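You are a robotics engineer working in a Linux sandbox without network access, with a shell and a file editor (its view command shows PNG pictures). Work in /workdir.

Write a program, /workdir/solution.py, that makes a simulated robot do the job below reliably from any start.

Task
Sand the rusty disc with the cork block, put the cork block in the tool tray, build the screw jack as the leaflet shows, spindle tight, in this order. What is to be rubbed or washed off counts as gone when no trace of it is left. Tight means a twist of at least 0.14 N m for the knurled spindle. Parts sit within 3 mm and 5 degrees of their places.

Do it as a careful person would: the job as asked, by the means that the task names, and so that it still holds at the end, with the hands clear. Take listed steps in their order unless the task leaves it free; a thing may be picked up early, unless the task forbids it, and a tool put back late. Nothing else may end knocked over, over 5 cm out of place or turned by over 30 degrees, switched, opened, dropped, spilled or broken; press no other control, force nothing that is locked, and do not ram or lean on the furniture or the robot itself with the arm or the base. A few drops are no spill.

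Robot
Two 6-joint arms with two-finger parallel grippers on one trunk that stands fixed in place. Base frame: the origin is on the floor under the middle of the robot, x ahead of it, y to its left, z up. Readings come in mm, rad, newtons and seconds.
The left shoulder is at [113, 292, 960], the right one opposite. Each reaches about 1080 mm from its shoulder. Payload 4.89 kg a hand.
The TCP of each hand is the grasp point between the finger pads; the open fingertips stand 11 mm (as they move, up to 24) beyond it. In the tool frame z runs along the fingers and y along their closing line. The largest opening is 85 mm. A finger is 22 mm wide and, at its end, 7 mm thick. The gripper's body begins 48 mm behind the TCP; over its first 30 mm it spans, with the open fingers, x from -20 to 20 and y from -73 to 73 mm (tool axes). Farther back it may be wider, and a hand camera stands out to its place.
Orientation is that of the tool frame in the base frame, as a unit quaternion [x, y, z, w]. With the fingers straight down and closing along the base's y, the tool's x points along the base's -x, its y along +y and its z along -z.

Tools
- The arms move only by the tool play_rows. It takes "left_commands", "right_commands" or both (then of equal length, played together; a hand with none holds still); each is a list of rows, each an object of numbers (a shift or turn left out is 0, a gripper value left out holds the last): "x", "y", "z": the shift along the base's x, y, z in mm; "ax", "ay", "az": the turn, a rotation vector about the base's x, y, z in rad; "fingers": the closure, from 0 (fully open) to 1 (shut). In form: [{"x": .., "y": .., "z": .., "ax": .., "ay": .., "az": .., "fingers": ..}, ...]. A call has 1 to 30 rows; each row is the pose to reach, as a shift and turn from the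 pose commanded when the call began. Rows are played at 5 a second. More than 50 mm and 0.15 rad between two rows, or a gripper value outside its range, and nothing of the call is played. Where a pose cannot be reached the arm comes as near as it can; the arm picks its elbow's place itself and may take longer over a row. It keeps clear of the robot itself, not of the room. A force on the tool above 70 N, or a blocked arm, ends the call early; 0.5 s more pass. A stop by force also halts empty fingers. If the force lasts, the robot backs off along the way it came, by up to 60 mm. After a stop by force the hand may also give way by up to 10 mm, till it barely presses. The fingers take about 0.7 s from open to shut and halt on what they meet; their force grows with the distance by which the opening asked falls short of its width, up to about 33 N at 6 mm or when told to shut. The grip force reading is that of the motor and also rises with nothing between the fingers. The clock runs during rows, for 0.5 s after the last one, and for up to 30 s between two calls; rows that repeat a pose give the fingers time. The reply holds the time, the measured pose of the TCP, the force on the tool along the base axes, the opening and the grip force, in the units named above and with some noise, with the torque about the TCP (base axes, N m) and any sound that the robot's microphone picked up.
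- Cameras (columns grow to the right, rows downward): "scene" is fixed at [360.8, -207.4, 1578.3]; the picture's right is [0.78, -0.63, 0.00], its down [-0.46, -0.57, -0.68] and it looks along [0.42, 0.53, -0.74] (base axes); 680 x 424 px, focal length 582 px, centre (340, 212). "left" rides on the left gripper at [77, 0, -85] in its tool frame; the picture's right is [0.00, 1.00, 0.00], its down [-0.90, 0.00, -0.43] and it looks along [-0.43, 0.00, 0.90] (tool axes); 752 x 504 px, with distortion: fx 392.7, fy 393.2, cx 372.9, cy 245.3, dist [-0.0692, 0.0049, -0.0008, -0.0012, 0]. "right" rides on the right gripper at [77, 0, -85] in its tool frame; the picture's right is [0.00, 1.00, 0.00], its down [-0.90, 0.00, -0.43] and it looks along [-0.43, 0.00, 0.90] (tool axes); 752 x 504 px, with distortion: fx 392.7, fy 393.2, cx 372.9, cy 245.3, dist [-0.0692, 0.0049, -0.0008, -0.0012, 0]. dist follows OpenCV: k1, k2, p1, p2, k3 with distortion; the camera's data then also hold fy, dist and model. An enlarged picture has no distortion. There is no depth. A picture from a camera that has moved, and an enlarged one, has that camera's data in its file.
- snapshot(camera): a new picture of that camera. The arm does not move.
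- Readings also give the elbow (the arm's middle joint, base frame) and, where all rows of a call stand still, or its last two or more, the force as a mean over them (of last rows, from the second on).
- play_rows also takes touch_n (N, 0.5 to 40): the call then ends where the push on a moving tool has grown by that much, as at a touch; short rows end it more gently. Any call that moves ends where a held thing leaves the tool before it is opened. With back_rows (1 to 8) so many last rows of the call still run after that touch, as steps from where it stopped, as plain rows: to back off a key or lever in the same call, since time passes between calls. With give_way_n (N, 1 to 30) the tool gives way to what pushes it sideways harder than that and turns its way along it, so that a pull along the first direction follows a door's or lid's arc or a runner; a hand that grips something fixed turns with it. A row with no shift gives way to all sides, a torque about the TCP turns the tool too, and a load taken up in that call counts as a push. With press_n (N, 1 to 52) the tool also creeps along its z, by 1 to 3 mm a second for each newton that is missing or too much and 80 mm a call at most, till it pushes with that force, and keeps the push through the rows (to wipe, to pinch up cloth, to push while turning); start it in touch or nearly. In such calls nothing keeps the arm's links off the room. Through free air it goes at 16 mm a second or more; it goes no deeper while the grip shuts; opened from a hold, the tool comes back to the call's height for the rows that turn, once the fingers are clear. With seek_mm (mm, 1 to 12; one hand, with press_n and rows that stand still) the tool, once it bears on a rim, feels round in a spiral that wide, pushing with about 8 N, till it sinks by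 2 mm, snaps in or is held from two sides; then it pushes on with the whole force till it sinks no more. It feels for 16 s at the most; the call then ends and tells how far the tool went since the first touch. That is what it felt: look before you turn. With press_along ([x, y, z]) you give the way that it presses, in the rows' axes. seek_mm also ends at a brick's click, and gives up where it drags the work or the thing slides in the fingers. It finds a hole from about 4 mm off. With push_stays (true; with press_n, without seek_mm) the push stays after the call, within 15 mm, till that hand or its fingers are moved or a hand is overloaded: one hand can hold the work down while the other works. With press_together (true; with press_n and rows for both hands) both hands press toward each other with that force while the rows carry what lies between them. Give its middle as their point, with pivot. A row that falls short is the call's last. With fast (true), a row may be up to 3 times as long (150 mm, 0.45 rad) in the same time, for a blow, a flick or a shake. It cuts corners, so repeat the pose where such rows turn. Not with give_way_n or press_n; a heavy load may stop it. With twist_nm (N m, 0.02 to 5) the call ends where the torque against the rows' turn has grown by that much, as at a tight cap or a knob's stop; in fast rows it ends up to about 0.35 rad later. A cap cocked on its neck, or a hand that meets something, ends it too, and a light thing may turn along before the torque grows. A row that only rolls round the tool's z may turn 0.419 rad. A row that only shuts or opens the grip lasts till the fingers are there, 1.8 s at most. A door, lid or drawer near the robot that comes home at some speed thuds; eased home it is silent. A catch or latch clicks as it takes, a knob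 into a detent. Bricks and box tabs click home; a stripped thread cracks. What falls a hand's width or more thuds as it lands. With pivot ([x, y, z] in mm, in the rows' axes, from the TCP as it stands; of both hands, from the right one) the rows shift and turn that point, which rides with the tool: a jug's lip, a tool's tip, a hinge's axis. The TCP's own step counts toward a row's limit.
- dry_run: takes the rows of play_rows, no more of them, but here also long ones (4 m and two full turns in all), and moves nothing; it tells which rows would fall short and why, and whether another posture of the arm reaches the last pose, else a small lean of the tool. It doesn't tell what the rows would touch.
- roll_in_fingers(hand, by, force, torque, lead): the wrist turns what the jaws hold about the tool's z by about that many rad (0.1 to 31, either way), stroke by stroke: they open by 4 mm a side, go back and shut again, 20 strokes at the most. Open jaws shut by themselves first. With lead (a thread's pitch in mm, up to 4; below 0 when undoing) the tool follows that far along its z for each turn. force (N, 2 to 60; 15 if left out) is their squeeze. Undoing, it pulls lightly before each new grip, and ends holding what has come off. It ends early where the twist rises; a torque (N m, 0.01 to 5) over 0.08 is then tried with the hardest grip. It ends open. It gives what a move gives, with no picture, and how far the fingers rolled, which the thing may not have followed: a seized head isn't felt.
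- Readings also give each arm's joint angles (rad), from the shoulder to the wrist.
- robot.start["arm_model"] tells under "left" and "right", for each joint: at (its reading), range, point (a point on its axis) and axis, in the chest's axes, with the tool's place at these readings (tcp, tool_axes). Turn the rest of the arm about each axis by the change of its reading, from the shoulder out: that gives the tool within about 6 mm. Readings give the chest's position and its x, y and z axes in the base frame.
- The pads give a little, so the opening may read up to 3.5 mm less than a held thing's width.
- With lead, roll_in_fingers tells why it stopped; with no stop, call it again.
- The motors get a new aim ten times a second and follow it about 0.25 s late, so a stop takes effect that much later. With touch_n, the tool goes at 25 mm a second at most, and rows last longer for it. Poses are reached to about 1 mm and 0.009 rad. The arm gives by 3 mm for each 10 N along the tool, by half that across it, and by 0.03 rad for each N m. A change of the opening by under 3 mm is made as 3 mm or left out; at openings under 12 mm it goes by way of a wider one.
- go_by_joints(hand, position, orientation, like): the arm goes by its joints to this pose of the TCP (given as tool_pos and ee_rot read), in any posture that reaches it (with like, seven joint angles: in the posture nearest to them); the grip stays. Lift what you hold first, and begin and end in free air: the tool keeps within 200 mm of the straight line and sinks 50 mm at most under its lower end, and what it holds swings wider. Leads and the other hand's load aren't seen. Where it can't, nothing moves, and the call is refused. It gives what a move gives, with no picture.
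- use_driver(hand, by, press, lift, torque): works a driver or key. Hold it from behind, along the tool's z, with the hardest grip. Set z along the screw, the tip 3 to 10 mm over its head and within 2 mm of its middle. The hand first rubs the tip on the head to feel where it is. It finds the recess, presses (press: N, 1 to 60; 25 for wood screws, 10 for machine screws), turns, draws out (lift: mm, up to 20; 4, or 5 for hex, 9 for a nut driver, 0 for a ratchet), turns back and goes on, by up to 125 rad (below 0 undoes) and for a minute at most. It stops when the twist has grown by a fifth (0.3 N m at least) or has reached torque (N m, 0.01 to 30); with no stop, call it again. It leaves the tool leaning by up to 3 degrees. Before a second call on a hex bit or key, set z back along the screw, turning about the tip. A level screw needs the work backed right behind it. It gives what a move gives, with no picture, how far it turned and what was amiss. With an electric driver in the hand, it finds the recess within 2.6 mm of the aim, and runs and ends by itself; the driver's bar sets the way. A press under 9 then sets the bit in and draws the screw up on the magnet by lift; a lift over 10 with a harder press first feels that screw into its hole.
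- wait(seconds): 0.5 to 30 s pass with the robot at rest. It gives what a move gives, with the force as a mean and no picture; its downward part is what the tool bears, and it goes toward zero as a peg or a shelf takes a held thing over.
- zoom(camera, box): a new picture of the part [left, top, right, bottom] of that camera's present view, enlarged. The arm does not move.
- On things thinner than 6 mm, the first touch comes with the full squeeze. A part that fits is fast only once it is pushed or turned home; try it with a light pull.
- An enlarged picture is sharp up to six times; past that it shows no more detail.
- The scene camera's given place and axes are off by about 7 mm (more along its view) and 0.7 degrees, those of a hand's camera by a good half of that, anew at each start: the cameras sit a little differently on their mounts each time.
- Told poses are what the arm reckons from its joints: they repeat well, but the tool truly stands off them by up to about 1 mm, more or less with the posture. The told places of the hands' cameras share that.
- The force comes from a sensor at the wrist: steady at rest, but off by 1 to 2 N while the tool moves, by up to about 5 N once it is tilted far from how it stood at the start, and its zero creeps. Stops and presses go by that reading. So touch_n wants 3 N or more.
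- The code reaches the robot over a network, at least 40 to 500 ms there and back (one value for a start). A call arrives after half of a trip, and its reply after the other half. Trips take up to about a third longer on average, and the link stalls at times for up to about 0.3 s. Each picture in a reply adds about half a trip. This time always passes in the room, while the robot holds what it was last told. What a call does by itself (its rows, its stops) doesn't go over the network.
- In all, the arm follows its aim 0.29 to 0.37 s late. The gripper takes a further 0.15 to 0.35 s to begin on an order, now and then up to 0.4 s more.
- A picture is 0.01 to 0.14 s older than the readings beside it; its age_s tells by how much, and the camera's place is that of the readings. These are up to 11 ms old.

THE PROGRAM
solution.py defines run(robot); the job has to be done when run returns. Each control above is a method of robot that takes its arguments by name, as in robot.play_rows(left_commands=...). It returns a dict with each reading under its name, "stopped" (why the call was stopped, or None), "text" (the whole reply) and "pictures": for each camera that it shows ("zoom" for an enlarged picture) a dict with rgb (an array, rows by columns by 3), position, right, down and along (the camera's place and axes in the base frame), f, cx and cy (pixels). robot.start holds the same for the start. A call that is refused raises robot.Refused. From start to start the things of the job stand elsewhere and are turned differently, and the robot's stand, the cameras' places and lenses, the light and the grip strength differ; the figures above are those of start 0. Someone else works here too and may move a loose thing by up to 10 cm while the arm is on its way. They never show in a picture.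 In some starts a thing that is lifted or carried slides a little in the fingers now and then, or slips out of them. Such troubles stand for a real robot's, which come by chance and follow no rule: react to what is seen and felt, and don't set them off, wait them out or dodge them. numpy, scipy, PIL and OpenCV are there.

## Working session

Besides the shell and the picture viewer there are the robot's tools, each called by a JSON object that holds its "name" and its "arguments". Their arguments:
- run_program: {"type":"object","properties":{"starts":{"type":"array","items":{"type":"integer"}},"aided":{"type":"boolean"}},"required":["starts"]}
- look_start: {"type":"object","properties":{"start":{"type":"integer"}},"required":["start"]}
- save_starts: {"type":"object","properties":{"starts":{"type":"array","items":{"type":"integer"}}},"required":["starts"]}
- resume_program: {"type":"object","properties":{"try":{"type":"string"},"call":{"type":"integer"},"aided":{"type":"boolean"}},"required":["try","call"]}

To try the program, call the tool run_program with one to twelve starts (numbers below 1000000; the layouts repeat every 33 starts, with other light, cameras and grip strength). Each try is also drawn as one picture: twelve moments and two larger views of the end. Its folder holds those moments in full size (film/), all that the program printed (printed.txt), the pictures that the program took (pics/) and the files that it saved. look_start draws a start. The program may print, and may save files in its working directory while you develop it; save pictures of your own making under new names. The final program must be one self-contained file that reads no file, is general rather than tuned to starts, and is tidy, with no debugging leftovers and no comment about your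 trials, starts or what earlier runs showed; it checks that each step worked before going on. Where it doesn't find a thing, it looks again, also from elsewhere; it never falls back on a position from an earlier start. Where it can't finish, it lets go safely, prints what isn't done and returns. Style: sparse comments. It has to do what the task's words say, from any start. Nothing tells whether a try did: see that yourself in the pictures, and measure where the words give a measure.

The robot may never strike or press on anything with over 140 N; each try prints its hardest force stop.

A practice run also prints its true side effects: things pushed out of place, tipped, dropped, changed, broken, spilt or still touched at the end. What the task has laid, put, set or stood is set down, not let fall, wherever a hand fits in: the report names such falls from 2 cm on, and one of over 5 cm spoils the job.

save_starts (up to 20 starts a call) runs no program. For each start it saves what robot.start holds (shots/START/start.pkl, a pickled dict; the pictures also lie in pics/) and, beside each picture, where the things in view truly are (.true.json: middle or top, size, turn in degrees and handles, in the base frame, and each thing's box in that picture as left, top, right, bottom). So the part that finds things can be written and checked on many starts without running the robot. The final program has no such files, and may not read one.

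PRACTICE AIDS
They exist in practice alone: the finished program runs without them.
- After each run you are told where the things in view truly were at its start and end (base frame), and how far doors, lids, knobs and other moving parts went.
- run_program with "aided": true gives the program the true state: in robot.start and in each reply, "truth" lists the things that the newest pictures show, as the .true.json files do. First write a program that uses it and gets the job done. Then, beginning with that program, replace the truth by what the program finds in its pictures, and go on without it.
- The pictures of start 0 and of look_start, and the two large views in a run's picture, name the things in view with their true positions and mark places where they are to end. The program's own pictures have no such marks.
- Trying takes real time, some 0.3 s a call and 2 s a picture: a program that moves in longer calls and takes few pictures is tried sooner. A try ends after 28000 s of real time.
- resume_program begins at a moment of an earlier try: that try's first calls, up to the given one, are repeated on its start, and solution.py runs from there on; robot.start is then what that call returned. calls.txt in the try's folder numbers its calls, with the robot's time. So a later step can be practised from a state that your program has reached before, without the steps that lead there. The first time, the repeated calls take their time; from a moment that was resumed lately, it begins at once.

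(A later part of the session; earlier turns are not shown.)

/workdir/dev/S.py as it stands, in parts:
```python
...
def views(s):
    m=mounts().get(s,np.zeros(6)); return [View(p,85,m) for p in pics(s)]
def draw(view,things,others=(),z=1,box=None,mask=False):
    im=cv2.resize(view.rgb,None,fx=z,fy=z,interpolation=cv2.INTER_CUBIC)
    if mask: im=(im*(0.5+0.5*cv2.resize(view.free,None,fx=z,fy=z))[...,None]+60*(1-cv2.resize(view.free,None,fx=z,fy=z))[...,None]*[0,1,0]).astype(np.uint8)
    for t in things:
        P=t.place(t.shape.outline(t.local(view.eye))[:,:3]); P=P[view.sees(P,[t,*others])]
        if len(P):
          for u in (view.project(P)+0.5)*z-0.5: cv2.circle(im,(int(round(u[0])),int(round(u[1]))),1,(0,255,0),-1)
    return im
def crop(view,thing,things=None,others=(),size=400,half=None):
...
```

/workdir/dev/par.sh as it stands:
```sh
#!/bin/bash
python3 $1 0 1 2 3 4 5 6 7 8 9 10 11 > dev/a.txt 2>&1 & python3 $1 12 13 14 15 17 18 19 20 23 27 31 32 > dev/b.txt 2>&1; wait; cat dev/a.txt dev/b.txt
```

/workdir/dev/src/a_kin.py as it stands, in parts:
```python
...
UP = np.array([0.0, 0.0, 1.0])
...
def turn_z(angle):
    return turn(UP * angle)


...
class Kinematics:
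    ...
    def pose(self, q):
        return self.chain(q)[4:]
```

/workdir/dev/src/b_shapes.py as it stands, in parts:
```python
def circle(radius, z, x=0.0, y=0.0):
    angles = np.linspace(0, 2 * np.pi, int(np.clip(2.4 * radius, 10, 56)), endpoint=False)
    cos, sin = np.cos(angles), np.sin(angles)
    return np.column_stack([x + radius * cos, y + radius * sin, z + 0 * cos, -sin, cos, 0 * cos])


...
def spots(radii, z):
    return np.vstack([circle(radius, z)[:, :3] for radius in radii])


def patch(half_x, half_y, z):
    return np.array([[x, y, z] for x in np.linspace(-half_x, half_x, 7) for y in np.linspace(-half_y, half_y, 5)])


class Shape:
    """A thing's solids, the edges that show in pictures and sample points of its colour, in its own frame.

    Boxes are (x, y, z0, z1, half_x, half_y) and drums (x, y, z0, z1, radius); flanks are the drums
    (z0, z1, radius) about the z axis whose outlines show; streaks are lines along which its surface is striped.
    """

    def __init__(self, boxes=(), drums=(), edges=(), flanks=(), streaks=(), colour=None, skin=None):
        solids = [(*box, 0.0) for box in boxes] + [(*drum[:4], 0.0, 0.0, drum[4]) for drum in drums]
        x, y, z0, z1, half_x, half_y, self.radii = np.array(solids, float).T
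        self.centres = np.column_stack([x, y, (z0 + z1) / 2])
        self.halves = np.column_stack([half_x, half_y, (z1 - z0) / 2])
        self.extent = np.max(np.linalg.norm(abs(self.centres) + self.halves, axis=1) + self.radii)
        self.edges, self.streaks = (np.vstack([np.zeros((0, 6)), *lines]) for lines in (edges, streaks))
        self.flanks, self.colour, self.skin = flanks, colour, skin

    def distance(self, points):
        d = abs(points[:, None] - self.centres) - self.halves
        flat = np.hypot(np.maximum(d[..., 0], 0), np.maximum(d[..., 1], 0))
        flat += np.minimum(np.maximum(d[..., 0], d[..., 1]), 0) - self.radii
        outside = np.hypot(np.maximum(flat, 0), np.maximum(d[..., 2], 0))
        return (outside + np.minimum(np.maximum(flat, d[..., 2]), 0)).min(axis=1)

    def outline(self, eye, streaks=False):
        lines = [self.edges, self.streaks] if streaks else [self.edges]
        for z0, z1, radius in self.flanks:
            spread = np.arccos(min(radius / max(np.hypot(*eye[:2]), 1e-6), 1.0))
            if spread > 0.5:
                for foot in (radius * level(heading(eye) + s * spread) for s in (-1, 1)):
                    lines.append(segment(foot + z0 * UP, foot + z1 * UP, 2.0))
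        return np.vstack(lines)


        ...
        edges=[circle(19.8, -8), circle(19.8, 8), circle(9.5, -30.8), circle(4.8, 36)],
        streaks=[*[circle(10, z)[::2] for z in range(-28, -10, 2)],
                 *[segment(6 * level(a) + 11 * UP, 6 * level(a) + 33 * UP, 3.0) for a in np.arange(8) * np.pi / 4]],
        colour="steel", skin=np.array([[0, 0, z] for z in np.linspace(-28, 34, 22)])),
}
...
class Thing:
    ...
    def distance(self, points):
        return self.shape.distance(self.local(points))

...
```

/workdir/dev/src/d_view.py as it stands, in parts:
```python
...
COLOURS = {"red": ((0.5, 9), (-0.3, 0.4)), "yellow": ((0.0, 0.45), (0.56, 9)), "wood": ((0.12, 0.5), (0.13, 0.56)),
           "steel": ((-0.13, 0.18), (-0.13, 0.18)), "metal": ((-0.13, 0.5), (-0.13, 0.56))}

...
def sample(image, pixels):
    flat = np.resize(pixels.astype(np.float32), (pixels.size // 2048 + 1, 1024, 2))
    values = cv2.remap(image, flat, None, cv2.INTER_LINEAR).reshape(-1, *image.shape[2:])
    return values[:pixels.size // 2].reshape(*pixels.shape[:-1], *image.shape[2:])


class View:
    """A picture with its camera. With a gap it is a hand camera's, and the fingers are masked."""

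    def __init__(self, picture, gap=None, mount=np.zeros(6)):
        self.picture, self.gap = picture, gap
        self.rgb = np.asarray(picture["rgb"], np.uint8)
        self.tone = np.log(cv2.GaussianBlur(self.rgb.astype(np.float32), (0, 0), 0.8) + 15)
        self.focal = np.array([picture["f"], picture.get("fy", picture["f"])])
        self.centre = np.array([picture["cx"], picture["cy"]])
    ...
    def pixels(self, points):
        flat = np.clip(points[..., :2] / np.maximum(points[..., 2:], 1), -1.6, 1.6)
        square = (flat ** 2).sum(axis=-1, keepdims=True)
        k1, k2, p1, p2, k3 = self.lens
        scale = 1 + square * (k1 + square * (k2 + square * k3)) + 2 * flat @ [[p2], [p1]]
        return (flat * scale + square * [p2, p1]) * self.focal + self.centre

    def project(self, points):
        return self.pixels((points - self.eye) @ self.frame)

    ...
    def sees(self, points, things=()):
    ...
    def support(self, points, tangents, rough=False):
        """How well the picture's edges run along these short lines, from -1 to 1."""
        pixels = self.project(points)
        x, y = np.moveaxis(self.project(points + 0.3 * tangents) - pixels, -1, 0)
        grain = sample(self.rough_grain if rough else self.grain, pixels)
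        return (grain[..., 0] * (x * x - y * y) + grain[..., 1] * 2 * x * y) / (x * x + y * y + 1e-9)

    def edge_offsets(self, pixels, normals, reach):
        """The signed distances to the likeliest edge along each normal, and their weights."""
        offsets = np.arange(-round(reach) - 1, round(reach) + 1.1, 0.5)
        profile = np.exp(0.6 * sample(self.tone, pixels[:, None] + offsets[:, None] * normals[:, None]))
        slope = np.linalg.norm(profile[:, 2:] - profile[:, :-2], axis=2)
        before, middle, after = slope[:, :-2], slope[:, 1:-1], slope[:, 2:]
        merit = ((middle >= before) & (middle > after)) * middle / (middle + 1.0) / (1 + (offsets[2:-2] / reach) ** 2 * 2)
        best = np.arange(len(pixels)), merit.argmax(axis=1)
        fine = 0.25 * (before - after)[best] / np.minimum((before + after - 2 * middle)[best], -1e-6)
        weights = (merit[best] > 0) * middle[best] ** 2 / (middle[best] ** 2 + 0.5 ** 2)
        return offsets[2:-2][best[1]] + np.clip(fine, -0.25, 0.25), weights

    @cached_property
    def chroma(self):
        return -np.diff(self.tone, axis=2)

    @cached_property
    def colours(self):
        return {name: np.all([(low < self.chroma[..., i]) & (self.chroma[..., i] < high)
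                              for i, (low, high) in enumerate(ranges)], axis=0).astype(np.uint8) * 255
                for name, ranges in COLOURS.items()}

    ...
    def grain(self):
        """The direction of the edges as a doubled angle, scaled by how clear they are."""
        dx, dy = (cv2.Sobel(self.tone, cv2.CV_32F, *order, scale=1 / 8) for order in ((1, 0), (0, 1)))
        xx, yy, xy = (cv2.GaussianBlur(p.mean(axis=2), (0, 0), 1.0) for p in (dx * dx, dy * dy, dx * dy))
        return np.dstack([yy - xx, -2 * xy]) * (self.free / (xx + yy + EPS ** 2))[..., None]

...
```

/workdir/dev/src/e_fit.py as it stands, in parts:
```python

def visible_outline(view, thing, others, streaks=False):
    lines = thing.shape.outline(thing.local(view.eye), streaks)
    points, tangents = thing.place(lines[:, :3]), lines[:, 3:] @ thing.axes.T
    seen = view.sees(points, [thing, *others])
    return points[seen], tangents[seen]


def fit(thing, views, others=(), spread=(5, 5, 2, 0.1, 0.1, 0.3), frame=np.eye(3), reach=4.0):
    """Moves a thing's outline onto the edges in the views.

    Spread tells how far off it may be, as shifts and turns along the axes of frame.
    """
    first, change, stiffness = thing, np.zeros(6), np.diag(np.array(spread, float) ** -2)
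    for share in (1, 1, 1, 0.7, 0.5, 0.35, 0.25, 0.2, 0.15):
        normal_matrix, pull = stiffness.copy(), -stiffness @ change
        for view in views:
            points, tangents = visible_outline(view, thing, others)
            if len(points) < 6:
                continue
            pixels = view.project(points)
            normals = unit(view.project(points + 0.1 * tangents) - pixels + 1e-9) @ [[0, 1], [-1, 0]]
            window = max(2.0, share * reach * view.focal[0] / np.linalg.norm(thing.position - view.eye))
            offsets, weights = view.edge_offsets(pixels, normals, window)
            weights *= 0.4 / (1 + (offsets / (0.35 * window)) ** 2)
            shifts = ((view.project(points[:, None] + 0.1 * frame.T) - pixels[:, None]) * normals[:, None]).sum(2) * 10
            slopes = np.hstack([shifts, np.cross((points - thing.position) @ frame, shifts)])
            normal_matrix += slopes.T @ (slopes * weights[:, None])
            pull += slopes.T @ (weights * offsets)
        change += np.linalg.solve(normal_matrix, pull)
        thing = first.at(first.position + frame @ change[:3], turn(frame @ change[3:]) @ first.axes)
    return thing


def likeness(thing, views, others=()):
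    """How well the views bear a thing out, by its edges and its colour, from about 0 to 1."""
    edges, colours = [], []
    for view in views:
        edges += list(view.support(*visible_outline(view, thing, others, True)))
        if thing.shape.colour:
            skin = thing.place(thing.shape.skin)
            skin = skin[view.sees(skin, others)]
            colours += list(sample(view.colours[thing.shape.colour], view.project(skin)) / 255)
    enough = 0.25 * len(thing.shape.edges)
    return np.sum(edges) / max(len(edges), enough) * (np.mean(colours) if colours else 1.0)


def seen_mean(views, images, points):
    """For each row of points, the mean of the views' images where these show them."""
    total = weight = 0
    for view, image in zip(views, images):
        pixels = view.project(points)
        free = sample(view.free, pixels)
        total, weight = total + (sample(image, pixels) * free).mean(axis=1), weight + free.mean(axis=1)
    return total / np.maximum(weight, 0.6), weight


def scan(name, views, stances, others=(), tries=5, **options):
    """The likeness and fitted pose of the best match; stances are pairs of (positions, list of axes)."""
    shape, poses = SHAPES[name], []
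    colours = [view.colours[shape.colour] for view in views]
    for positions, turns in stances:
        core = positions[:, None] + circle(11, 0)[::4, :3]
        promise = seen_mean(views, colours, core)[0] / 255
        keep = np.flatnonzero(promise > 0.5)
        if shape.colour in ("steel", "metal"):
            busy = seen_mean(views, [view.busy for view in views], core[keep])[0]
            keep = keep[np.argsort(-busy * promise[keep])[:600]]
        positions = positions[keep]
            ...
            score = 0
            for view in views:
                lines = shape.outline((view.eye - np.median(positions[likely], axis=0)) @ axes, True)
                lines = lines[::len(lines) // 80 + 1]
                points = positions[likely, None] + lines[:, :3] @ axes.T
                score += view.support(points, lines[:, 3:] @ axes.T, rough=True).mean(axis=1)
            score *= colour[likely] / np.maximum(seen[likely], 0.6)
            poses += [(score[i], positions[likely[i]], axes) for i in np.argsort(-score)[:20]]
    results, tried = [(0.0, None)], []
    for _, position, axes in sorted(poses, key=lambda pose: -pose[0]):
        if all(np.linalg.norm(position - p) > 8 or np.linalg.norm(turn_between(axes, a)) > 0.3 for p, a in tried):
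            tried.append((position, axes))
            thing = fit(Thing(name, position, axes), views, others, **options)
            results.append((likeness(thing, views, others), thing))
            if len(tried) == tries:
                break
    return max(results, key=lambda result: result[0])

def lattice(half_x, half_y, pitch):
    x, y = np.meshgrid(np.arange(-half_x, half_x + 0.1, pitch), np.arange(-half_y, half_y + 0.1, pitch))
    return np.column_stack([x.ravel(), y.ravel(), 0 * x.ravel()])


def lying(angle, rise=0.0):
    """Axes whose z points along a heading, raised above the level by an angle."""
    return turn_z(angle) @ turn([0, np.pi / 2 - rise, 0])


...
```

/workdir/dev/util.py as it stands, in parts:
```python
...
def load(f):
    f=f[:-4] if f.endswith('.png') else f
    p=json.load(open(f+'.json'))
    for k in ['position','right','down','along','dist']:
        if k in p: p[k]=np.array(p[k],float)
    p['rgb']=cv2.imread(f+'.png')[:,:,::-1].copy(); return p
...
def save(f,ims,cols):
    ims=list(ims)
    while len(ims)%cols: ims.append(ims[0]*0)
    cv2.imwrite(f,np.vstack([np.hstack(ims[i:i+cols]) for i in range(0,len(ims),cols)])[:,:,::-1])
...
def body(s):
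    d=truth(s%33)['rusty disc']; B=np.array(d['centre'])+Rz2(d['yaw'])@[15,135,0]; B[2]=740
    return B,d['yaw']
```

```bash
cd /workdir; cat > dev/t8.py <<'EOF'
from S import *
F=pickle.load(open('dev/fits.pkl','rb')); ims=[]
for s in [int(a) for a in sys.argv[1:]]:
    V=views(s); th={n:Thing(n,*v) for n,v in F[s].items()}; t=th['spindle']; o=[x for x in th.values() if x is not t]
    B,y=util.body(s); W=turn_z(np.radians(y)); L=B+(lattice(150,400,4)+[-85,45,20.5])@W.T
    L=L[np.min([x.distance(L) for x in o],axis=0)>10]; vs=V[1:4]
    core=L[:,None]+circle(11,0)[::4,:3]
    pr=seen_mean(vs,[v.colours['steel'] for v in vs],core)[0]/255; bu=seen_mean(vs,[v.busy for v in vs],core)[0]
    i=np.linalg.norm(L-t.position,axis=1).argmin()
    print(s,'rank',(pr*bu>pr[i]*bu[i]).sum(),'like',[round(likeness(t,[v],o),2) for v in V])
    v=max(vs,key=lambda v:likeness(t,[v],o)); 
    c=v.project(t.position).astype(int); g=v.grain; hsv=np.dstack([(np.arctan2(g[...,1],g[...,0])+np.pi)*90/np.pi,np.full(g.shape[:2],255),np.linalg.norm(g,axis=2)*255]).astype(np.uint8)
    ims.append(crop(v,t,others=o,size=300,half=60)); v.rgb=cv2.cvtColor(hsv,cv2.COLOR_HSV2RGB); ims.append(crop(v,t,things=[],size=300,half=60))
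save('dev/m.png',ims,6)
EOF
python3 dev/t8.py 0 1 2 7 9 10 14 15 19 27 32 17
```

```text
0 rank 49 like [np.float64(0.44), np.float64(0.55), np.float64(0.44), np.float64(0.32), np.float64(0.52), np.float64(0.65), np.float64(0.51), np.float64(0.39), np.float64(0.39), np.float64(0.58), np.float64(0.47), np.float64(0.0), np.float64(0.0)]
1 rank 9 like [np.float64(0.39), np.float64(0.3), np.float64(0.38), np.float64(0.0), np.float64(0.0), np.float64(0.0), np.float64(0.0), np.float64(0.39), np.float64(0.13), np.float64(0.0), np.float64(0.47), np.float64(0.0), np.float64(0.53)]
2 rank 4 like [np.float64(0.27), np.float64(0.48), np.float64(0.28), np.float64(0.02), np.float64(0.51), np.float64(0.0), np.float64(0.0), np.float64(0.38), np.float64(0.34), np.float64(0.56), np.float64(0.44), np.float64(0.66), np.float64(0.62)]
7 rank 229 like [np.float64(0.37), np.float64(0.33), np.float64(0.38), np.float64(0.35), np.float64(0.0), np.float64(0.64), np.float64(0.44), np.float64(0.39), np.float64(0.32), np.float64(0.72), np.float64(0.46), np.float64(0.69), np.float64(0.46)]
9 rank 45 like [np.float64(0.3), np.float64(0.32), np.float64(0.45), np.float64(0.0), np.float64(0.0), np.float64(0.0), np.float64(0.0), np.float64(0.53), np.float64(0.57), np.float64(0.55), np.float64(0.63), np.float64(0.26), np.float64(0.5)]
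10 rank 71 like [np.float64(0.29), np.float64(0.24), np.float64(0.34), np.float64(0.19), np.float64(0.0), np.float64(0.0), np.float64(0.0), np.float64(0.28), np.float64(0.25), np.float64(0.0), np.float64(0.59), np.float64(0.18), np.float64(0.39)]
14 rank 2 like [np.float64(0.33), np.float64(0.48), np.float64(0.29), np.float64(0.48), np.float64(0.0), np.float64(0.0), np.float64(0.0), np.float64(0.49), np.float64(0.57), np.float64(0.0), np.float64(0.6), np.float64(0.0), np.float64(0.46)]
15 rank 162 like [np.float64(0.44), np.float64(0.37), np.float64(0.42), np.float64(0.41), np.float64(0.4), np.float64(0.0), np.float64(0.0), np.float64(0.45), np.float64(0.44), np.float64(0.51), np.float64(0.46), np.float64(0.52), np.float64(0.46)]
19 rank 93 like [np.float64(0.29), np.float64(0.31), np.float64(0.29), np.float64(0.38), np.float64(0.0), np.float64(0.0), np.float64(0.0), np.float64(0.24), np.float64(0.53), np.float64(0.0), np.float64(0.64), np.float64(0.31), np.float64(0.57)]
27 rank 157 like [np.float64(0.26), np.float64(0.33), np.float64(0.4), np.float64(0.0), np.float64(0.42), np.float64(0.0), np.float64(0.0), np.float64(0.53), np.float64(0.5), np.float64(0.58), np.float64(0.46), np.float64(0.55), np.float64(0.68)]
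32 rank 207 like [np.float64(0.1), np.float64(0.14), np.float64(0.07), np.float64(0.2), np.float64(0.0), np.float64(0.23), np.float64(0.09), np.float64(0.06), np.float64(0.06), np.float64(0.0), np.float64(0.11), np.float64(0.17), np.float64(0.0)]
17 rank 43 like [np.float64(0.0), np.float64(0.31), np.float64(0.0), np.float64(0.0), np.float64(0.0), np.float64(0.49), np.float64(0.11), np.float64(0.0), np.float64(0.14), np.float64(0.0), np.float64(0.63), np.float64(0.0), np.float64(0.71)]
```

View /workdir/dev/m.png

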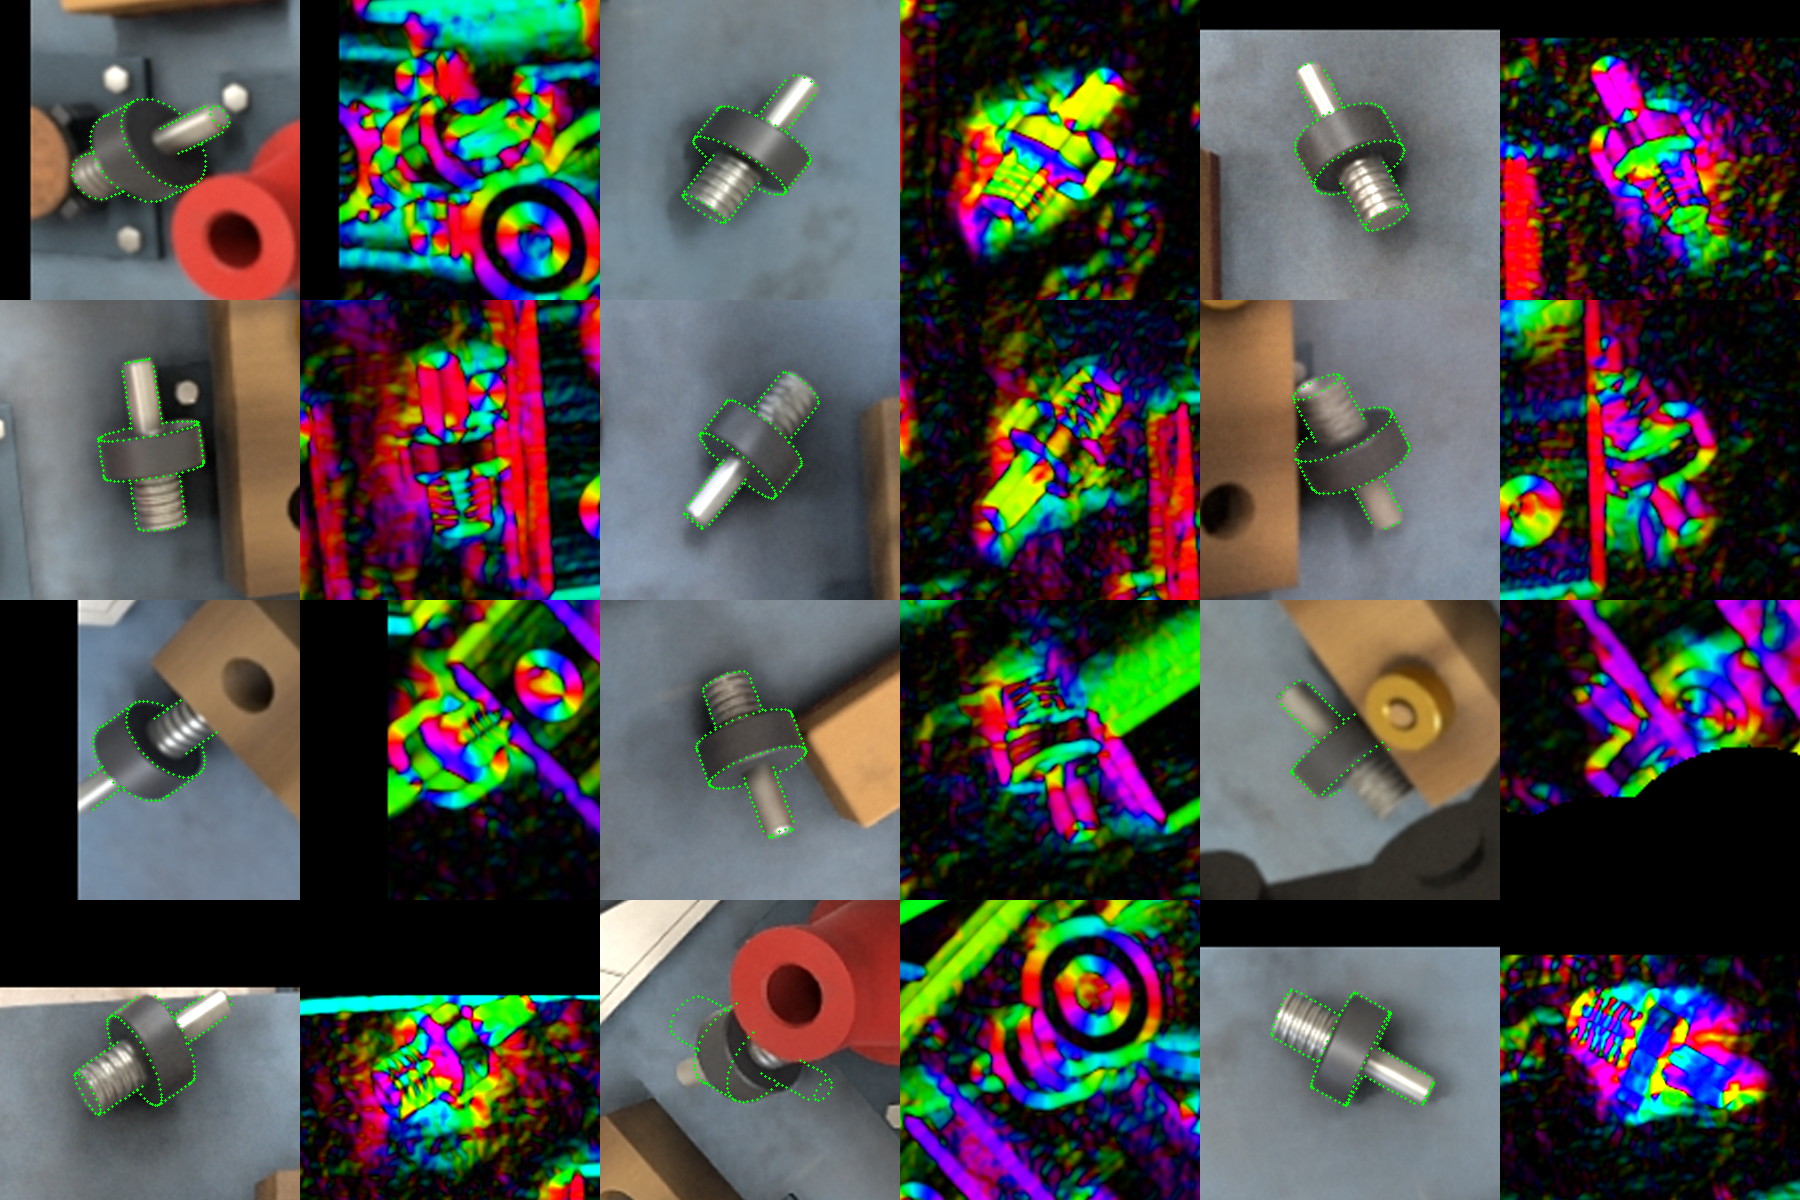

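```bash
cd /workdir; cat > dev/t8.py <<'EOF'
from S import *
F=pickle.load(open('dev/fits.pkl','rb')); ims=[]
for s in [int(a) for a in sys.argv[1:]]:
    V=views(s); th={n:Thing(n,*v) for n,v in F[s].items()}; t=th['spindle']; o=[x for x in th.values() if x is not t]
    vs=V[1:4]; v=min(vs,key=lambda v:np.linalg.norm((v.eye-t.position)[:2]))
    w=cv2.GaussianBlur(v.tone[...,0]-v.tone[...,2],(0,0),1.0)
    v.rgb=cv2.applyColorMap(np.clip((w+0.25)/0.5*255,0,255).astype(np.uint8),cv2.COLORMAP_TURBO)[...,::-1].copy(); ims.append(crop(v,t,things=[],size=300,half=110))
save('dev/m.png',ims,6)
EOF
python3 dev/t8.py 0 1 2 7 9 10 14 15 19 27 32 17 5 8 11 20 23 31
```

```text
(no output)
```

View /workdir/dev/m.png

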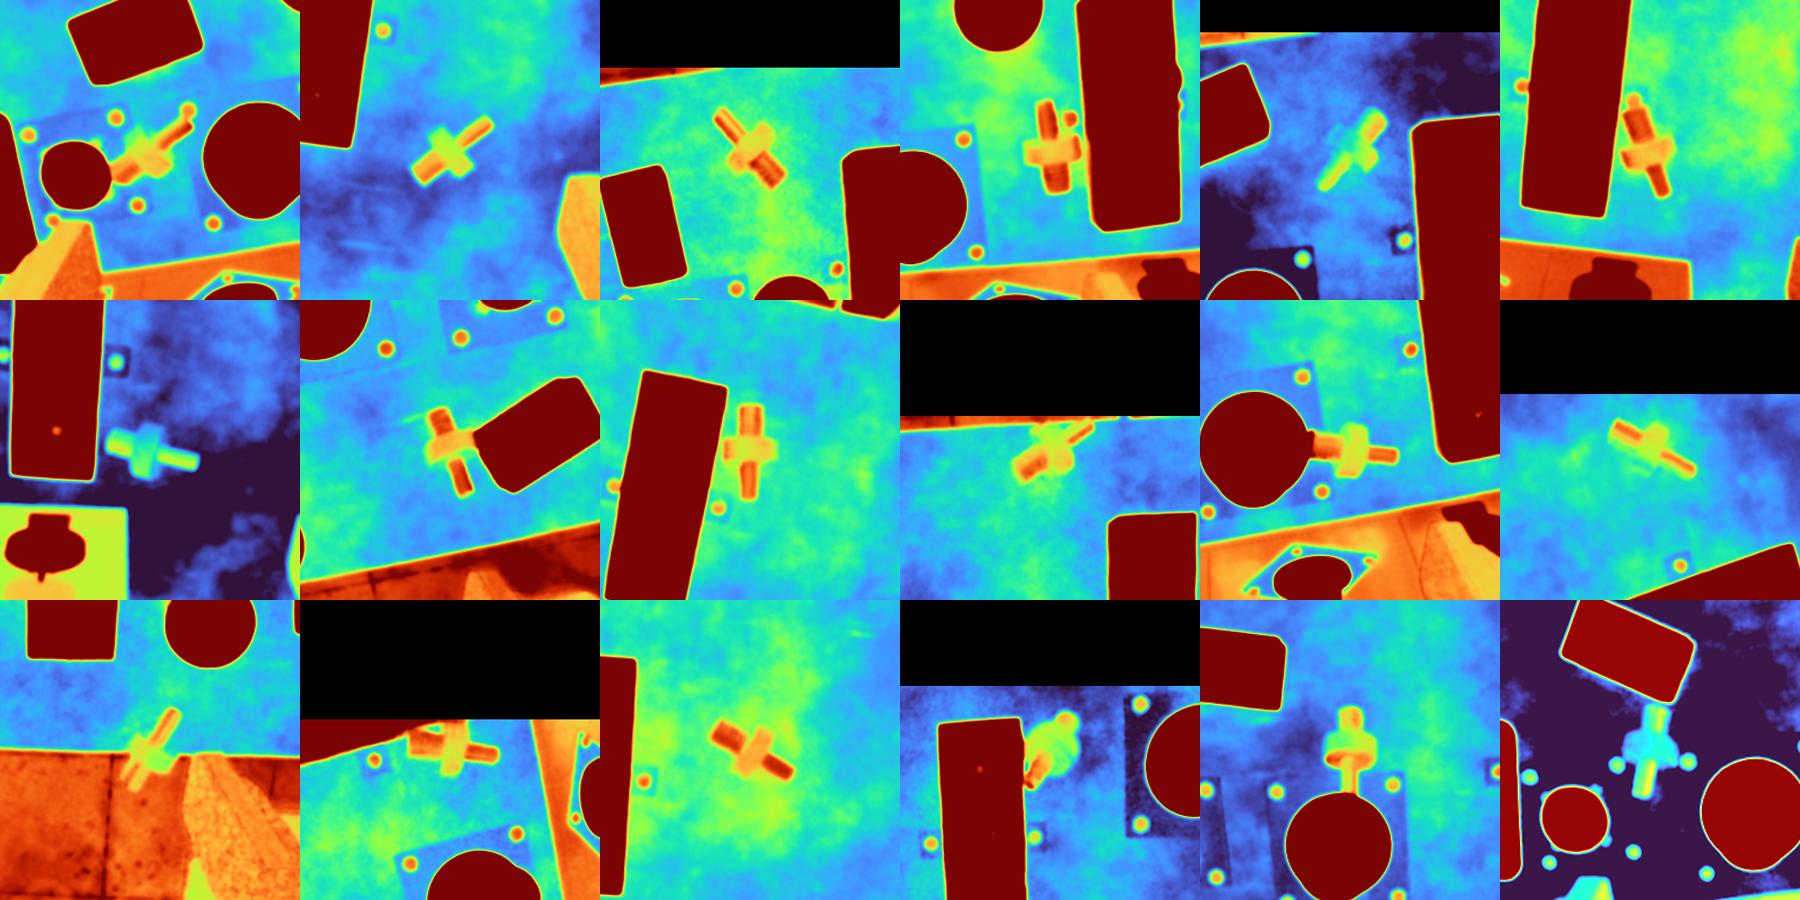

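```bash
cd /workdir; python3 - <<'EOF'
p='dev/src/b_shapes.py'; s=open(p).read()
s=s.replace("; streaks are lines along which its surface is striped.",".").replace("flanks=(), streaks=(), ","flanks=(), ")
s=s.replace('''        self.edges, self.streaks = (np.vstack([np.zeros((0, 6)), *lines]) for lines in (edges, streaks))
''','''        self.edges = np.vstack([np.zeros((0, 6)), *edges])
''')
s=s.replace('''    def outline(self, eye, streaks=False):
        lines = [self.edges, self.streaks] if streaks else [self.edges]
''','''    def halo(self, axes):
        """Offsets to level points just beside the shape when it is turned to these axes."""
        points = lattice(self.extent + 8, self.extent + 8, self.extent / 12) + UP * (self.skin @ axes[2]).mean()
        gaps = np.min([self.distance((points + UP * z) @ axes) for z in (-20, -10, 0, 10)], axis=0)
        points = points[(gaps > 4) & (gaps < 10)]
        return points[::len(points) // 30 + 1]

    def outline(self, eye):
        lines = [self.edges]
''')
a=s.index("        streaks=["); b=s.index('        colour="steel"')
s=s[:a]+s[b:]
s=s.replace('''skin=np.array([[0, 0, z] for z in np.linspace(-28, 34, 22)])),''','''skin=np.vstack([spots([15], -4)[::4], spots([15], 4)[2::4], spots([6], -16)[::3],
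                                        spots([6], -26)[::3], np.outer(range(12, 34, 3), UP)])),''')
s=s.replace('''def patch(half_x''','''def lattice(half_x, half_y, pitch):
    x, y = np.meshgrid(np.arange(-half_x, half_x + 0.1, pitch), np.arange(-half_y, half_y + 0.1, pitch))
    return np.column_stack([x.ravel(), y.ravel(), 0 * x.ravel()])


def patch(half_x''')
open(p,'w').write(s)
p='dev/src/d_view.py'; s=open(p).read()
a=s.index("    @cached_property\n    def busy"); b=s.index("    @cached_property\n    def features")
s=s[:a]+'''    def salience(self, colour):
        """Where a colour shows; grey metal shows by being warmer than the table."""
        if colour not in ("steel", "metal"):
            return self.colours[colour]
        warmth = self.chroma.sum(axis=2)
        return self.colours[colour] * np.clip((warmth - np.percentile(warmth, 20)) / 0.25, 0, 1).astype(np.float32)

'''+s[b:]
s=s.replace("axis=0).astype(np.uint8) * 255","axis=0).astype(np.float32)")
s=s.replace('"steel": ((-0.13, 0.18), (-0.13, 0.18))','"steel": ((-0.16, 0.2), (-0.16, 0.2))').replace("((-0.13, 0.5), (-0.13, 0.56))","((-0.16, 0.5), (-0.16, 0.56))")
s=s.replace("cv2.Sobel(self.tone,","cv2.Sobel(vivid(self.tone),").replace("profile = np.exp(0.6 * sample(self.tone, pixels[:, None] + offsets[:, None] * normals[:, None]))","profile = vivid(np.exp(0.6 * sample(self.tone, pixels[:, None] + offsets[:, None] * normals[:, None])))")
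s=s.replace("class View:",'''VIV = float(os.environ.get('VIV',2))
def vivid(tones):
    return tones + VIV * (tones - tones.mean(axis=-1, keepdims=True))


class View:''')
open(p,'w').write(s)
p='dev/src/e_fit.py'; s=open(p).read()
s=s.replace(", others, streaks=False)",", others)").replace("(view.eye), streaks)","(view.eye))").replace("thing, others, True))","thing, others))").replace("view.project(skin)) / 255)","view.project(skin)))")
a=s.index("    colours = [view.colours[shape"); b=s.index("    results, tried")
s=s[:a]+'''    maps = [view.salience(shape.colour) for view in views]

    def contrast(positions, inside, outside):
        (share, seen), (around, _) = (seen_mean(views, maps, positions[:, None] + p) for p in (inside, outside))
        return share - 0.8 * around, seen

    for positions, turns in stances:
        promise, _ = contrast(positions, spots([11], 0)[::3], spots([shape.extent + 4], 0)[::4])
        positions = positions[np.argsort(-promise)[:700]]
        for axes in turns if len(positions) else []:
            score, seen = contrast(positions, shape.skin[::len(shape.skin) // 30 + 1] @ axes.T, shape.halo(axes))
            for i in np.argsort(-score)[:8]:
                poses.append((score[i], positions[i], axes))
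    poses = sorted(poses, key=lambda pose: -pose[0])[:150]
    for n, (score, position, axes) in enumerate(poses):
        supports = []
        for view in views:
            lines = shape.outline((view.eye - position) @ axes)
            points = position + lines[:, :3] @ axes.T
            supports += list(view.support(points, lines[:, 3:] @ axes.T, rough=True)[view.sees(points)])
        poses[n] = (score + np.sum(supports) / max(len(supports), 20), position, axes)
'''+s[b:]
a=s.index("def lattice"); b=s.index("def lying"); s=s[:a]+s[b:]
open(p,'w').write(s)
EOF
for v in 0 2 4; do echo VIV $v; VIV=$v K="spindle" dev/par.sh dev/t7.py | paste - - - - - -; done;  K="ring" dev/par.sh dev/t7.py | paste - - - - - -
```

```text
VIV 0
 0 spi 0.54/0.21 0.6 3s|	 1 spi 0.45/0.18 0.1 2s|	 2 spi 0.28/0.14 228.4 2s|	 3 spi 0.19/0.16 101.6 2s|	 4 spi 0.59/0.21 0.4 2s|	 5 spi 0.29/0.16 342.7 2s|
 6 spi 0.19/0.17 603.4 2s|	 7 spi 0.45/0.29 0.9 2s|	 8 spi 0.47/0.22 0.7 3s|	 9 spi 0.38/0.24 222.5 3s|	10 spi 0.44/0.19 1.3 2s|	11 spi 0.16/0.15 641.9 2s|
12 spi 0.33/0.17 154.5 2s|	13 spi 0.21/0.19 424.1 3s|	14 spi 0.25/0.23 293.7 2s|	15 spi 0.48/0.27 0.4 2s|	17 spi 0.16/0.39 668.6 2s|	18 spi 0.18/0.10 352.1 2s|
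19 spi 0.31/0.22 496.4 2s|	20 spi 0.28/0.55 372.2 3s|	23 spi 0.57/0.31 0.8 3s|	27 spi 0.30/0.17 202.2 2s|	31 spi 0.33/0.24 391.1 2s|	32 spi 0.18/0.26 459.7 2s|
VIV 2
 0 spi 0.57/0.21 0.4 3s|	 1 spi 0.53/0.24 0.1 2s|	 2 spi 0.29/0.16 228.6 2s|	 3 spi 0.21/0.18 101.6 2s|	 4 spi 0.63/0.23 0.4 2s|	 5 spi 0.28/0.17 342.5 2s|
 6 spi 0.21/0.19 602.5 2s|	 7 spi 0.49/0.28 1.2 2s|	 8 spi 0.51/0.25 0.6 2s|	 9 spi 0.47/0.29 223.7 2s|	10 spi 0.49/0.19 1.2 2s|	11 spi 0.19/0.18 335.4 2s|
12 spi 0.37/0.27 154.7 2s|	13 spi 0.20/0.19 424.2 2s|	14 spi 0.26/0.22 293.7 2s|	15 spi 0.55/0.31 0.3 2s|	17 spi 0.18/0.38 668.6 2s|	18 spi 0.19/0.11 361.3 2s|
19 spi 0.34/0.26 496.5 2s|	20 spi 0.58/0.27 0.9 2s|	23 spi 0.65/0.31 0.4 2s|	27 spi 0.33/0.18 202.1 2s|	31 spi 0.40/0.24 392.4 2s|	32 spi 0.17/0.25 459.7 2s|
VIV 4
 0 spi 0.59/0.21 0.2 3s|	 1 spi 0.57/0.28 0.3 2s|	 2 spi 0.31/0.17 228.7 2s|	 3 spi 0.22/0.21 572.6 2s|	 4 spi 0.64/0.27 0.3 2s|	 5 spi 0.28/0.17 342.5 2s|
 6 spi 0.21/0.20 602.9 2s|	 7 spi 0.57/0.27 0.6 2s|	 8 spi 0.53/0.24 0.6 2s|	 9 spi 0.50/0.31 223.9 2s|	10 spi 0.53/0.18 1.2 2s|	11 spi 0.21/0.18 335.4 2s|
12 spi 0.40/0.28 154.4 2s|	13 spi 0.21/0.20 127.2 2s|	14 spi 0.26/0.22 293.9 2s|	15 spi 0.58/0.33 0.6 2s|	17 spi 0.17/0.40 668.6 2s|	18 spi 0.18/0.12 360.4 2s|
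19 spi 0.36/0.31 496.4 2s|	20 spi 0.59/0.25 0.9 2s|	23 spi 0.69/0.31 0.1 2s|	27 spi 0.33/0.19 201.3 2s|	31 spi 0.36/0.25 391.9 2s|	32 spi 0.18/0.24 256.5 2s|
 0 rin 0.92/0.38 0.4 1s|	 1 rin 0.95/0.20 0.4 1s|	 2 rin 0.94/0.25 0.6 0s|	 3 rin 0.93/0.29 0.4 1s|	 4 rin 0.91/0.26 0.3 1s|	 5 rin 0.92/0.26 0.5 1s|
 6 rin 0.95/0.19 0.6 1s|	 7 rin 0.94/0.26 0.2 1s|	 8 rin 0.95/0.27 1.1 1s|	 9 rin 0.91/0.25 0.2 1s|	10 rin 0.93/0.29 0.8 1s|	11 rin 0.92/0.28 0.6 0s|
12 rin 0.95/0.29 0.5 1s|	13 rin 0.91/0.41 0.4 0s|	14 rin 0.93/0.24 0.3 1s|	15 rin 0.91/0.32 0.3 1s|	17 rin 0.94/0.32 0.4 1s|	18 rin 0.92/0.19 0.6 1s|
19 rin 0.91/0.29 0.4 1s|	20 rin 0.91/0.25 0.2 1s|	23 rin 0.94/0.20 0.3 1s|	27 rin 0.93/0.27 1.3 1s|	31 rin 0.94/0.23 0.6 1s|	32 rin 0.93/0.38 0.6 1s|
```

```bash
cd /workdir; python3 - <<'EOF'
p='dev/src/d_view.py'; s=open(p).read()
a=s.index("    def salience"); b=s.index("    @cached_property\n    def features")
s=s[:a]+'''    def salience(self, colour, size):
        """Where a colour shows; grey metal shows as a patch under this size that is warmer than the table."""
        if colour not in ("steel", "metal"):
            return self.colours[colour]
        warmth = cv2.GaussianBlur(self.chroma.sum(axis=2), (0, 0), 1.0)
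        excess = cv2.morphologyEx(warmth, cv2.MORPH_TOPHAT, np.ones((size, size), np.uint8))
        return self.colours[colour] * np.clip((excess - 0.03) / 0.15, 0, 1)

'''+s[b:]
s=s.replace("'VIV',2","'VIV',3")
open(p,'w').write(s)
p='dev/src/e_fit.py'; s=open(p).read()
s=s.replace('''    maps = [view.salience(shape.colour) for view in views]
''','''    height = stances[0][0][:, 2].mean()
    maps = [view.salience(shape.colour, int(1.2 * shape.extent * view.focal[0] / max(abs(view.eye[2] - height), 100)))
            for view in views]
''')
s=s.replace('''        (share, seen), (around, _) = (seen_mean(views, maps, positions[:, None] + p) for p in (inside, outside))
        return share - 0.8 * around, seen
''','''        share, around = (seen_mean(views, maps, positions[:, None] + points) for points in (inside, outside))
        return share - 0.8 * around
''').replace("promise, _ = contrast","promise = contrast").replace("score, seen = contrast","score = contrast").replace("return total / np.maximum(weight, 0.6), weight","return total / np.maximum(weight, 1.0)")
open(p,'w').write(s)
EOF
K="spindle" dev/par.sh dev/t7.py | paste - - - - - -
```

```text
 0 spi 0.58/0.08 0.3 3s|	 1 spi 0.55/0.11 0.2 3s|	 2 spi 0.54/0.22 0.1 3s|	 3 spi 0.62/0.18 0.2 3s|	 4 spi 0.64/0.17 0.3 3s|	 5 spi 0.32/0.28 276.6 2s|
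 6 spi 0.55/0.11 0.4 3s|	 7 spi 0.56/0.27 0.7 3s|	 8 spi 0.52/0.16 0.7 3s|	 9 spi 0.55/0.26 0.4 2s|	10 spi 0.51/0.10 1.2 3s|	11 spi 0.57/0.17 0.3 2s|
12 spi 0.57/0.22 1.1 3s|	13 spi 0.55/0.09 0.4 2s|	14 spi 0.64/0.10 0.1 3s|	15 spi 0.57/0.28 0.5 3s|	17 spi 0.25/0.39 187.5 2s|	18 spi 0.09/0.26 77.9 3s|
19 spi 0.52/0.35 0.4 3s|	20 spi 0.60/0.19 0.3 3s|	23 spi 0.68/0.17 0.1 3s|	27 spi 0.52/0.32 1.8 2s|	31 spi 0.52/0.21 1.4 3s|	32 spi 0.60/0.09 1.0 3s|
```

```bash
cd /workdir; cat dev/src/e_fit.py; grep -n "EPS\|VIV" dev/src/*.py; grep -h -i "stopped\|STOP" runs/00[789]*/printed.txt | cut -c1-250 | head -12
```

```text
def visible_outline(view, thing, others):
    lines = thing.shape.outline(thing.local(view.eye))
    points, tangents = thing.place(lines[:, :3]), lines[:, 3:] @ thing.axes.T
    seen = view.sees(points, [thing, *others])
    return points[seen], tangents[seen]


def fit(thing, views, others=(), spread=(5, 5, 2, 0.1, 0.1, 0.3), frame=np.eye(3), reach=4.0):
    """Moves a thing's outline onto the edges in the views.

    Spread tells how far off it may be, as shifts and turns along the axes of frame.
    """
    first, change, stiffness = thing, np.zeros(6), np.diag(np.array(spread, float) ** -2)
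    for share in (1, 1, 1, 0.7, 0.5, 0.35, 0.25, 0.2, 0.15):
        normal_matrix, pull = stiffness.copy(), -stiffness @ change
        for view in views:
            points, tangents = visible_outline(view, thing, others)
            if len(points) < 6:
                continue
            pixels = view.project(points)
            normals = unit(view.project(points + 0.1 * tangents) - pixels + 1e-9) @ [[0, 1], [-1, 0]]
            window = max(2.0, share * reach * view.focal[0] / np.linalg.norm(thing.position - view.eye))
            offsets, weights = view.edge_offsets(pixels, normals, window)
            weights *= 0.4 / (1 + (offsets / (0.35 * window)) ** 2)
            shifts = ((view.project(points[:, None] + 0.1 * frame.T) - pixels[:, None]) * normals[:, None]).sum(2) * 10
            slopes = np.hstack([shifts, np.cross((points - thing.position) @ frame, shifts)])
            normal_matrix += slopes.T @ (slopes * weights[:, None])
            pull += slopes.T @ (weights * offsets)
        change += np.linalg.solve(normal_matrix, pull)
        thing = first.at(first.position + frame @ change[:3], turn(frame @ change[3:]) @ first.axes)
    return thing


def likeness(thing, views, others=()):
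    """How well the views bear a thing out, by its edges and its colour, from about 0 to 1."""
    edges, colours = [], []
    for view in views:
        edges += list(view.support(*visible_outline(view, thing, others)))
        if thing.shape.colour:
            skin = thing.place(thing.shape.skin)
            skin = skin[view.sees(skin, others)]
            colours += list(sample(view.colours[thing.shape.colour], view.project(skin)))
    enough = 0.25 * len(thing.shape.edges)
    return np.sum(edges) / max(len(edges), enough) * (np.mean(colours) if colours else 1.0)


def seen_mean(views, images, points):
    """For each row of points, the mean of the views' images where these show them."""
    total = weight = 0
    for view, image in zip(views, images):
        pixels = view.project(points)
        free = sample(view.free, pixels)
        total, weight = total + (sample(image, pixels) * free).mean(axis=1), weight + free.mean(axis=1)
    return total / np.maximum(weight, 1.0)


def scan(name, views, stances, others=(), tries=5, **options):
    """The likeness and fitted pose of the best match; stances are pairs of (positions, list of axes)."""
    shape, poses = SHAPES[name], []
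    height = stances[0][0][:, 2].mean()
    maps = [view.salience(shape.colour, int(1.2 * shape.extent * view.focal[0] / max(abs(view.eye[2] - height), 100)))
            for view in views]

    def contrast(positions, inside, outside):
        share, around = (seen_mean(views, maps, positions[:, None] + points) for points in (inside, outside))
        return share - 0.8 * around

    for positions, turns in stances:
        promise = contrast(positions, spots([11], 0)[::3], spots([shape.extent + 4], 0)[::4])
        positions = positions[np.argsort(-promise)[:700]]
        for axes in turns if len(positions) else []:
            score = contrast(positions, shape.skin[::len(shape.skin) // 30 + 1] @ axes.T, shape.halo(axes))
            for i in np.argsort(-score)[:8]:
                poses.append((score[i], positions[i], axes))
    poses = sorted(poses, key=lambda pose: -pose[0])[:150]
    for n, (score, position, axes) in enumerate(poses):
        supports = []
        for view in views:
            lines = shape.outline((view.eye - position) @ axes)
            points = position + lines[:, :3] @ axes.T
            supports += list(view.support(points, lines[:, 3:] @ axes.T, rough=True)[view.sees(points)])
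        poses[n] = (score + np.sum(supports) / max(len(supports), 20), position, axes)
    results, tried = [(0.0, None)], []
    for _, position, axes in sorted(poses, key=lambda pose: -pose[0]):
        if all(np.linalg.norm(position - p) > 8 or np.linalg.norm(turn_between(axes, a)) > 0.3 for p, a in tried):
            tried.append((position, axes))
            thing = fit(Thing(name, position, axes), views, others, **options)
            results.append((likeness(thing, views, others), thing))
            if len(tried) == tries:
                break
    return max(results, key=lambda result: result[0])


def lying(angle, rise=0.0):
    """Axes whose z points along a heading, raised above the level by an angle."""
    return turn_z(angle) @ turn([0, np.pi / 2 - rise, 0])


def spins(count, sweep=2 * np.pi, axes=np.eye(3)):
    return [turn_z(angle) @ axes for angle in np.linspace(0, sweep, count, endpoint=False)]


# The ways a thing can rest: the height of its origin and its possible axes.
RESTS = {
    "holder": [(0, spins(12, np.pi / 2))],
    "rack": [(0, spins(72))],
    "tray": [(0, spins(30, np.pi))],
    "block": [(16, spins(24, np.pi))],
    "disc": [(3.5, spins(1))],
    "ring": [(5.5, spins(1))],
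    "saddle": [(14, spins(1))],
    "spindle": [(20.5, [axes for rise in (0, 0.43, -0.45) for axes in spins(30, axes=lying(0, rise))])],
}
dev/src/d_view.py:8:EPS = float(os.environ.get('EPS',0.02))
dev/src/d_view.py:15:VIV = float(os.environ.get('VIV',3))
dev/src/d_view.py:17:    return tones + VIV * (tones - tones.mean(axis=-1, keepdims=True))
dev/src/d_view.py:98:        return np.dstack([yy - xx, -2 * xy]) * (self.free / (xx + yy + EPS ** 2))[..., None]
touch t 21.8 [805.5 173.9 798.7] z [ 0.  0. -1.] gap 47.9 grip 32.6 F [0.3 0.2 1. ] T [-0.05  0.02  0.01] stopped in row 6 (left hand): the force on the tool changed by as much as was asked; the commanded pose now lies on the row's line, as far along
touch t 37.4 [805.2 175.  798.7] z [ 0.002  0.    -1.   ] gap 47.9 grip 33.3 F [-0.2 -0.5  0.7] T [ 0.07 -0.03  0.  ] stopped in row 6 (left hand): the force on the tool changed by as much as was asked; the commanded pose now lies on the row's line, 
touch t 52.7 [805.1 175.2 798.4] z [ 0.  0. -1.] gap 47.9 grip 32.4 F [-0.2 -0.1  0.7] T [ 0.02 -0.06 -0.01] stopped in row 6 (left hand): the force on the tool changed by as much as was asked; the commanded pose now lies on the row's line, as far al
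touch t 68.1 [805.5 174.6 798.2] z [ 0.    -0.002 -1.   ] gap 47.9 grip 32.6 F [ 0.4 -0.6  1.1] T [0.09 0.01 0.  ] stopped in row 6 (left hand): the force on the tool changed by as much as was asked; the commanded pose now lies on the row's line, as 
touch t 83.6 [804.8 175.3 798.2] z [ 0.006  0.002 -1.   ] gap 47.9 grip 32.5 F [-0.5  0.3  0.4] T [ 0.02 -0.06  0.01] stopped in row 6 (left hand): the force on the tool changed by as much as was asked; the commanded pose now lies on the row's line, 
touch t 32.3 [813.1 310.  847.5] z [ 0.703  0.    -0.711] gap 39.5 grip 33.2 F [ 0.1 -1.  -0.5] T [0.05 0.   0.11] stopped in row 10 (left hand): the force on the tool changed by as muc []
roll t 168.9 [820.3 309.9 841.8] z [ 0.008  0.012 -1.   ] gap 60.0 grip 0.1 F [-0.6 -0.4 -0.1] T [ 0.06 -0.08  0.  ] the twist at the wrist rose to the torque asked for ['fingers rolled: 12.933', 'strokes: 8', 'stopped: the twist at the wrist rose to
roll t 182.6 [819.9 310.1 842.1] z [ 0.003  0.008 -1.   ] gap 59.7 grip 0.1 F [-0.1  0.2 -0.1] T [-0.04 -0.02 -0.01] the twist at the wrist rose to the torque asked for ['fingers rolled: 0.0', 'strokes: 2', 'stopped: the twist at the wrist rose to th
```

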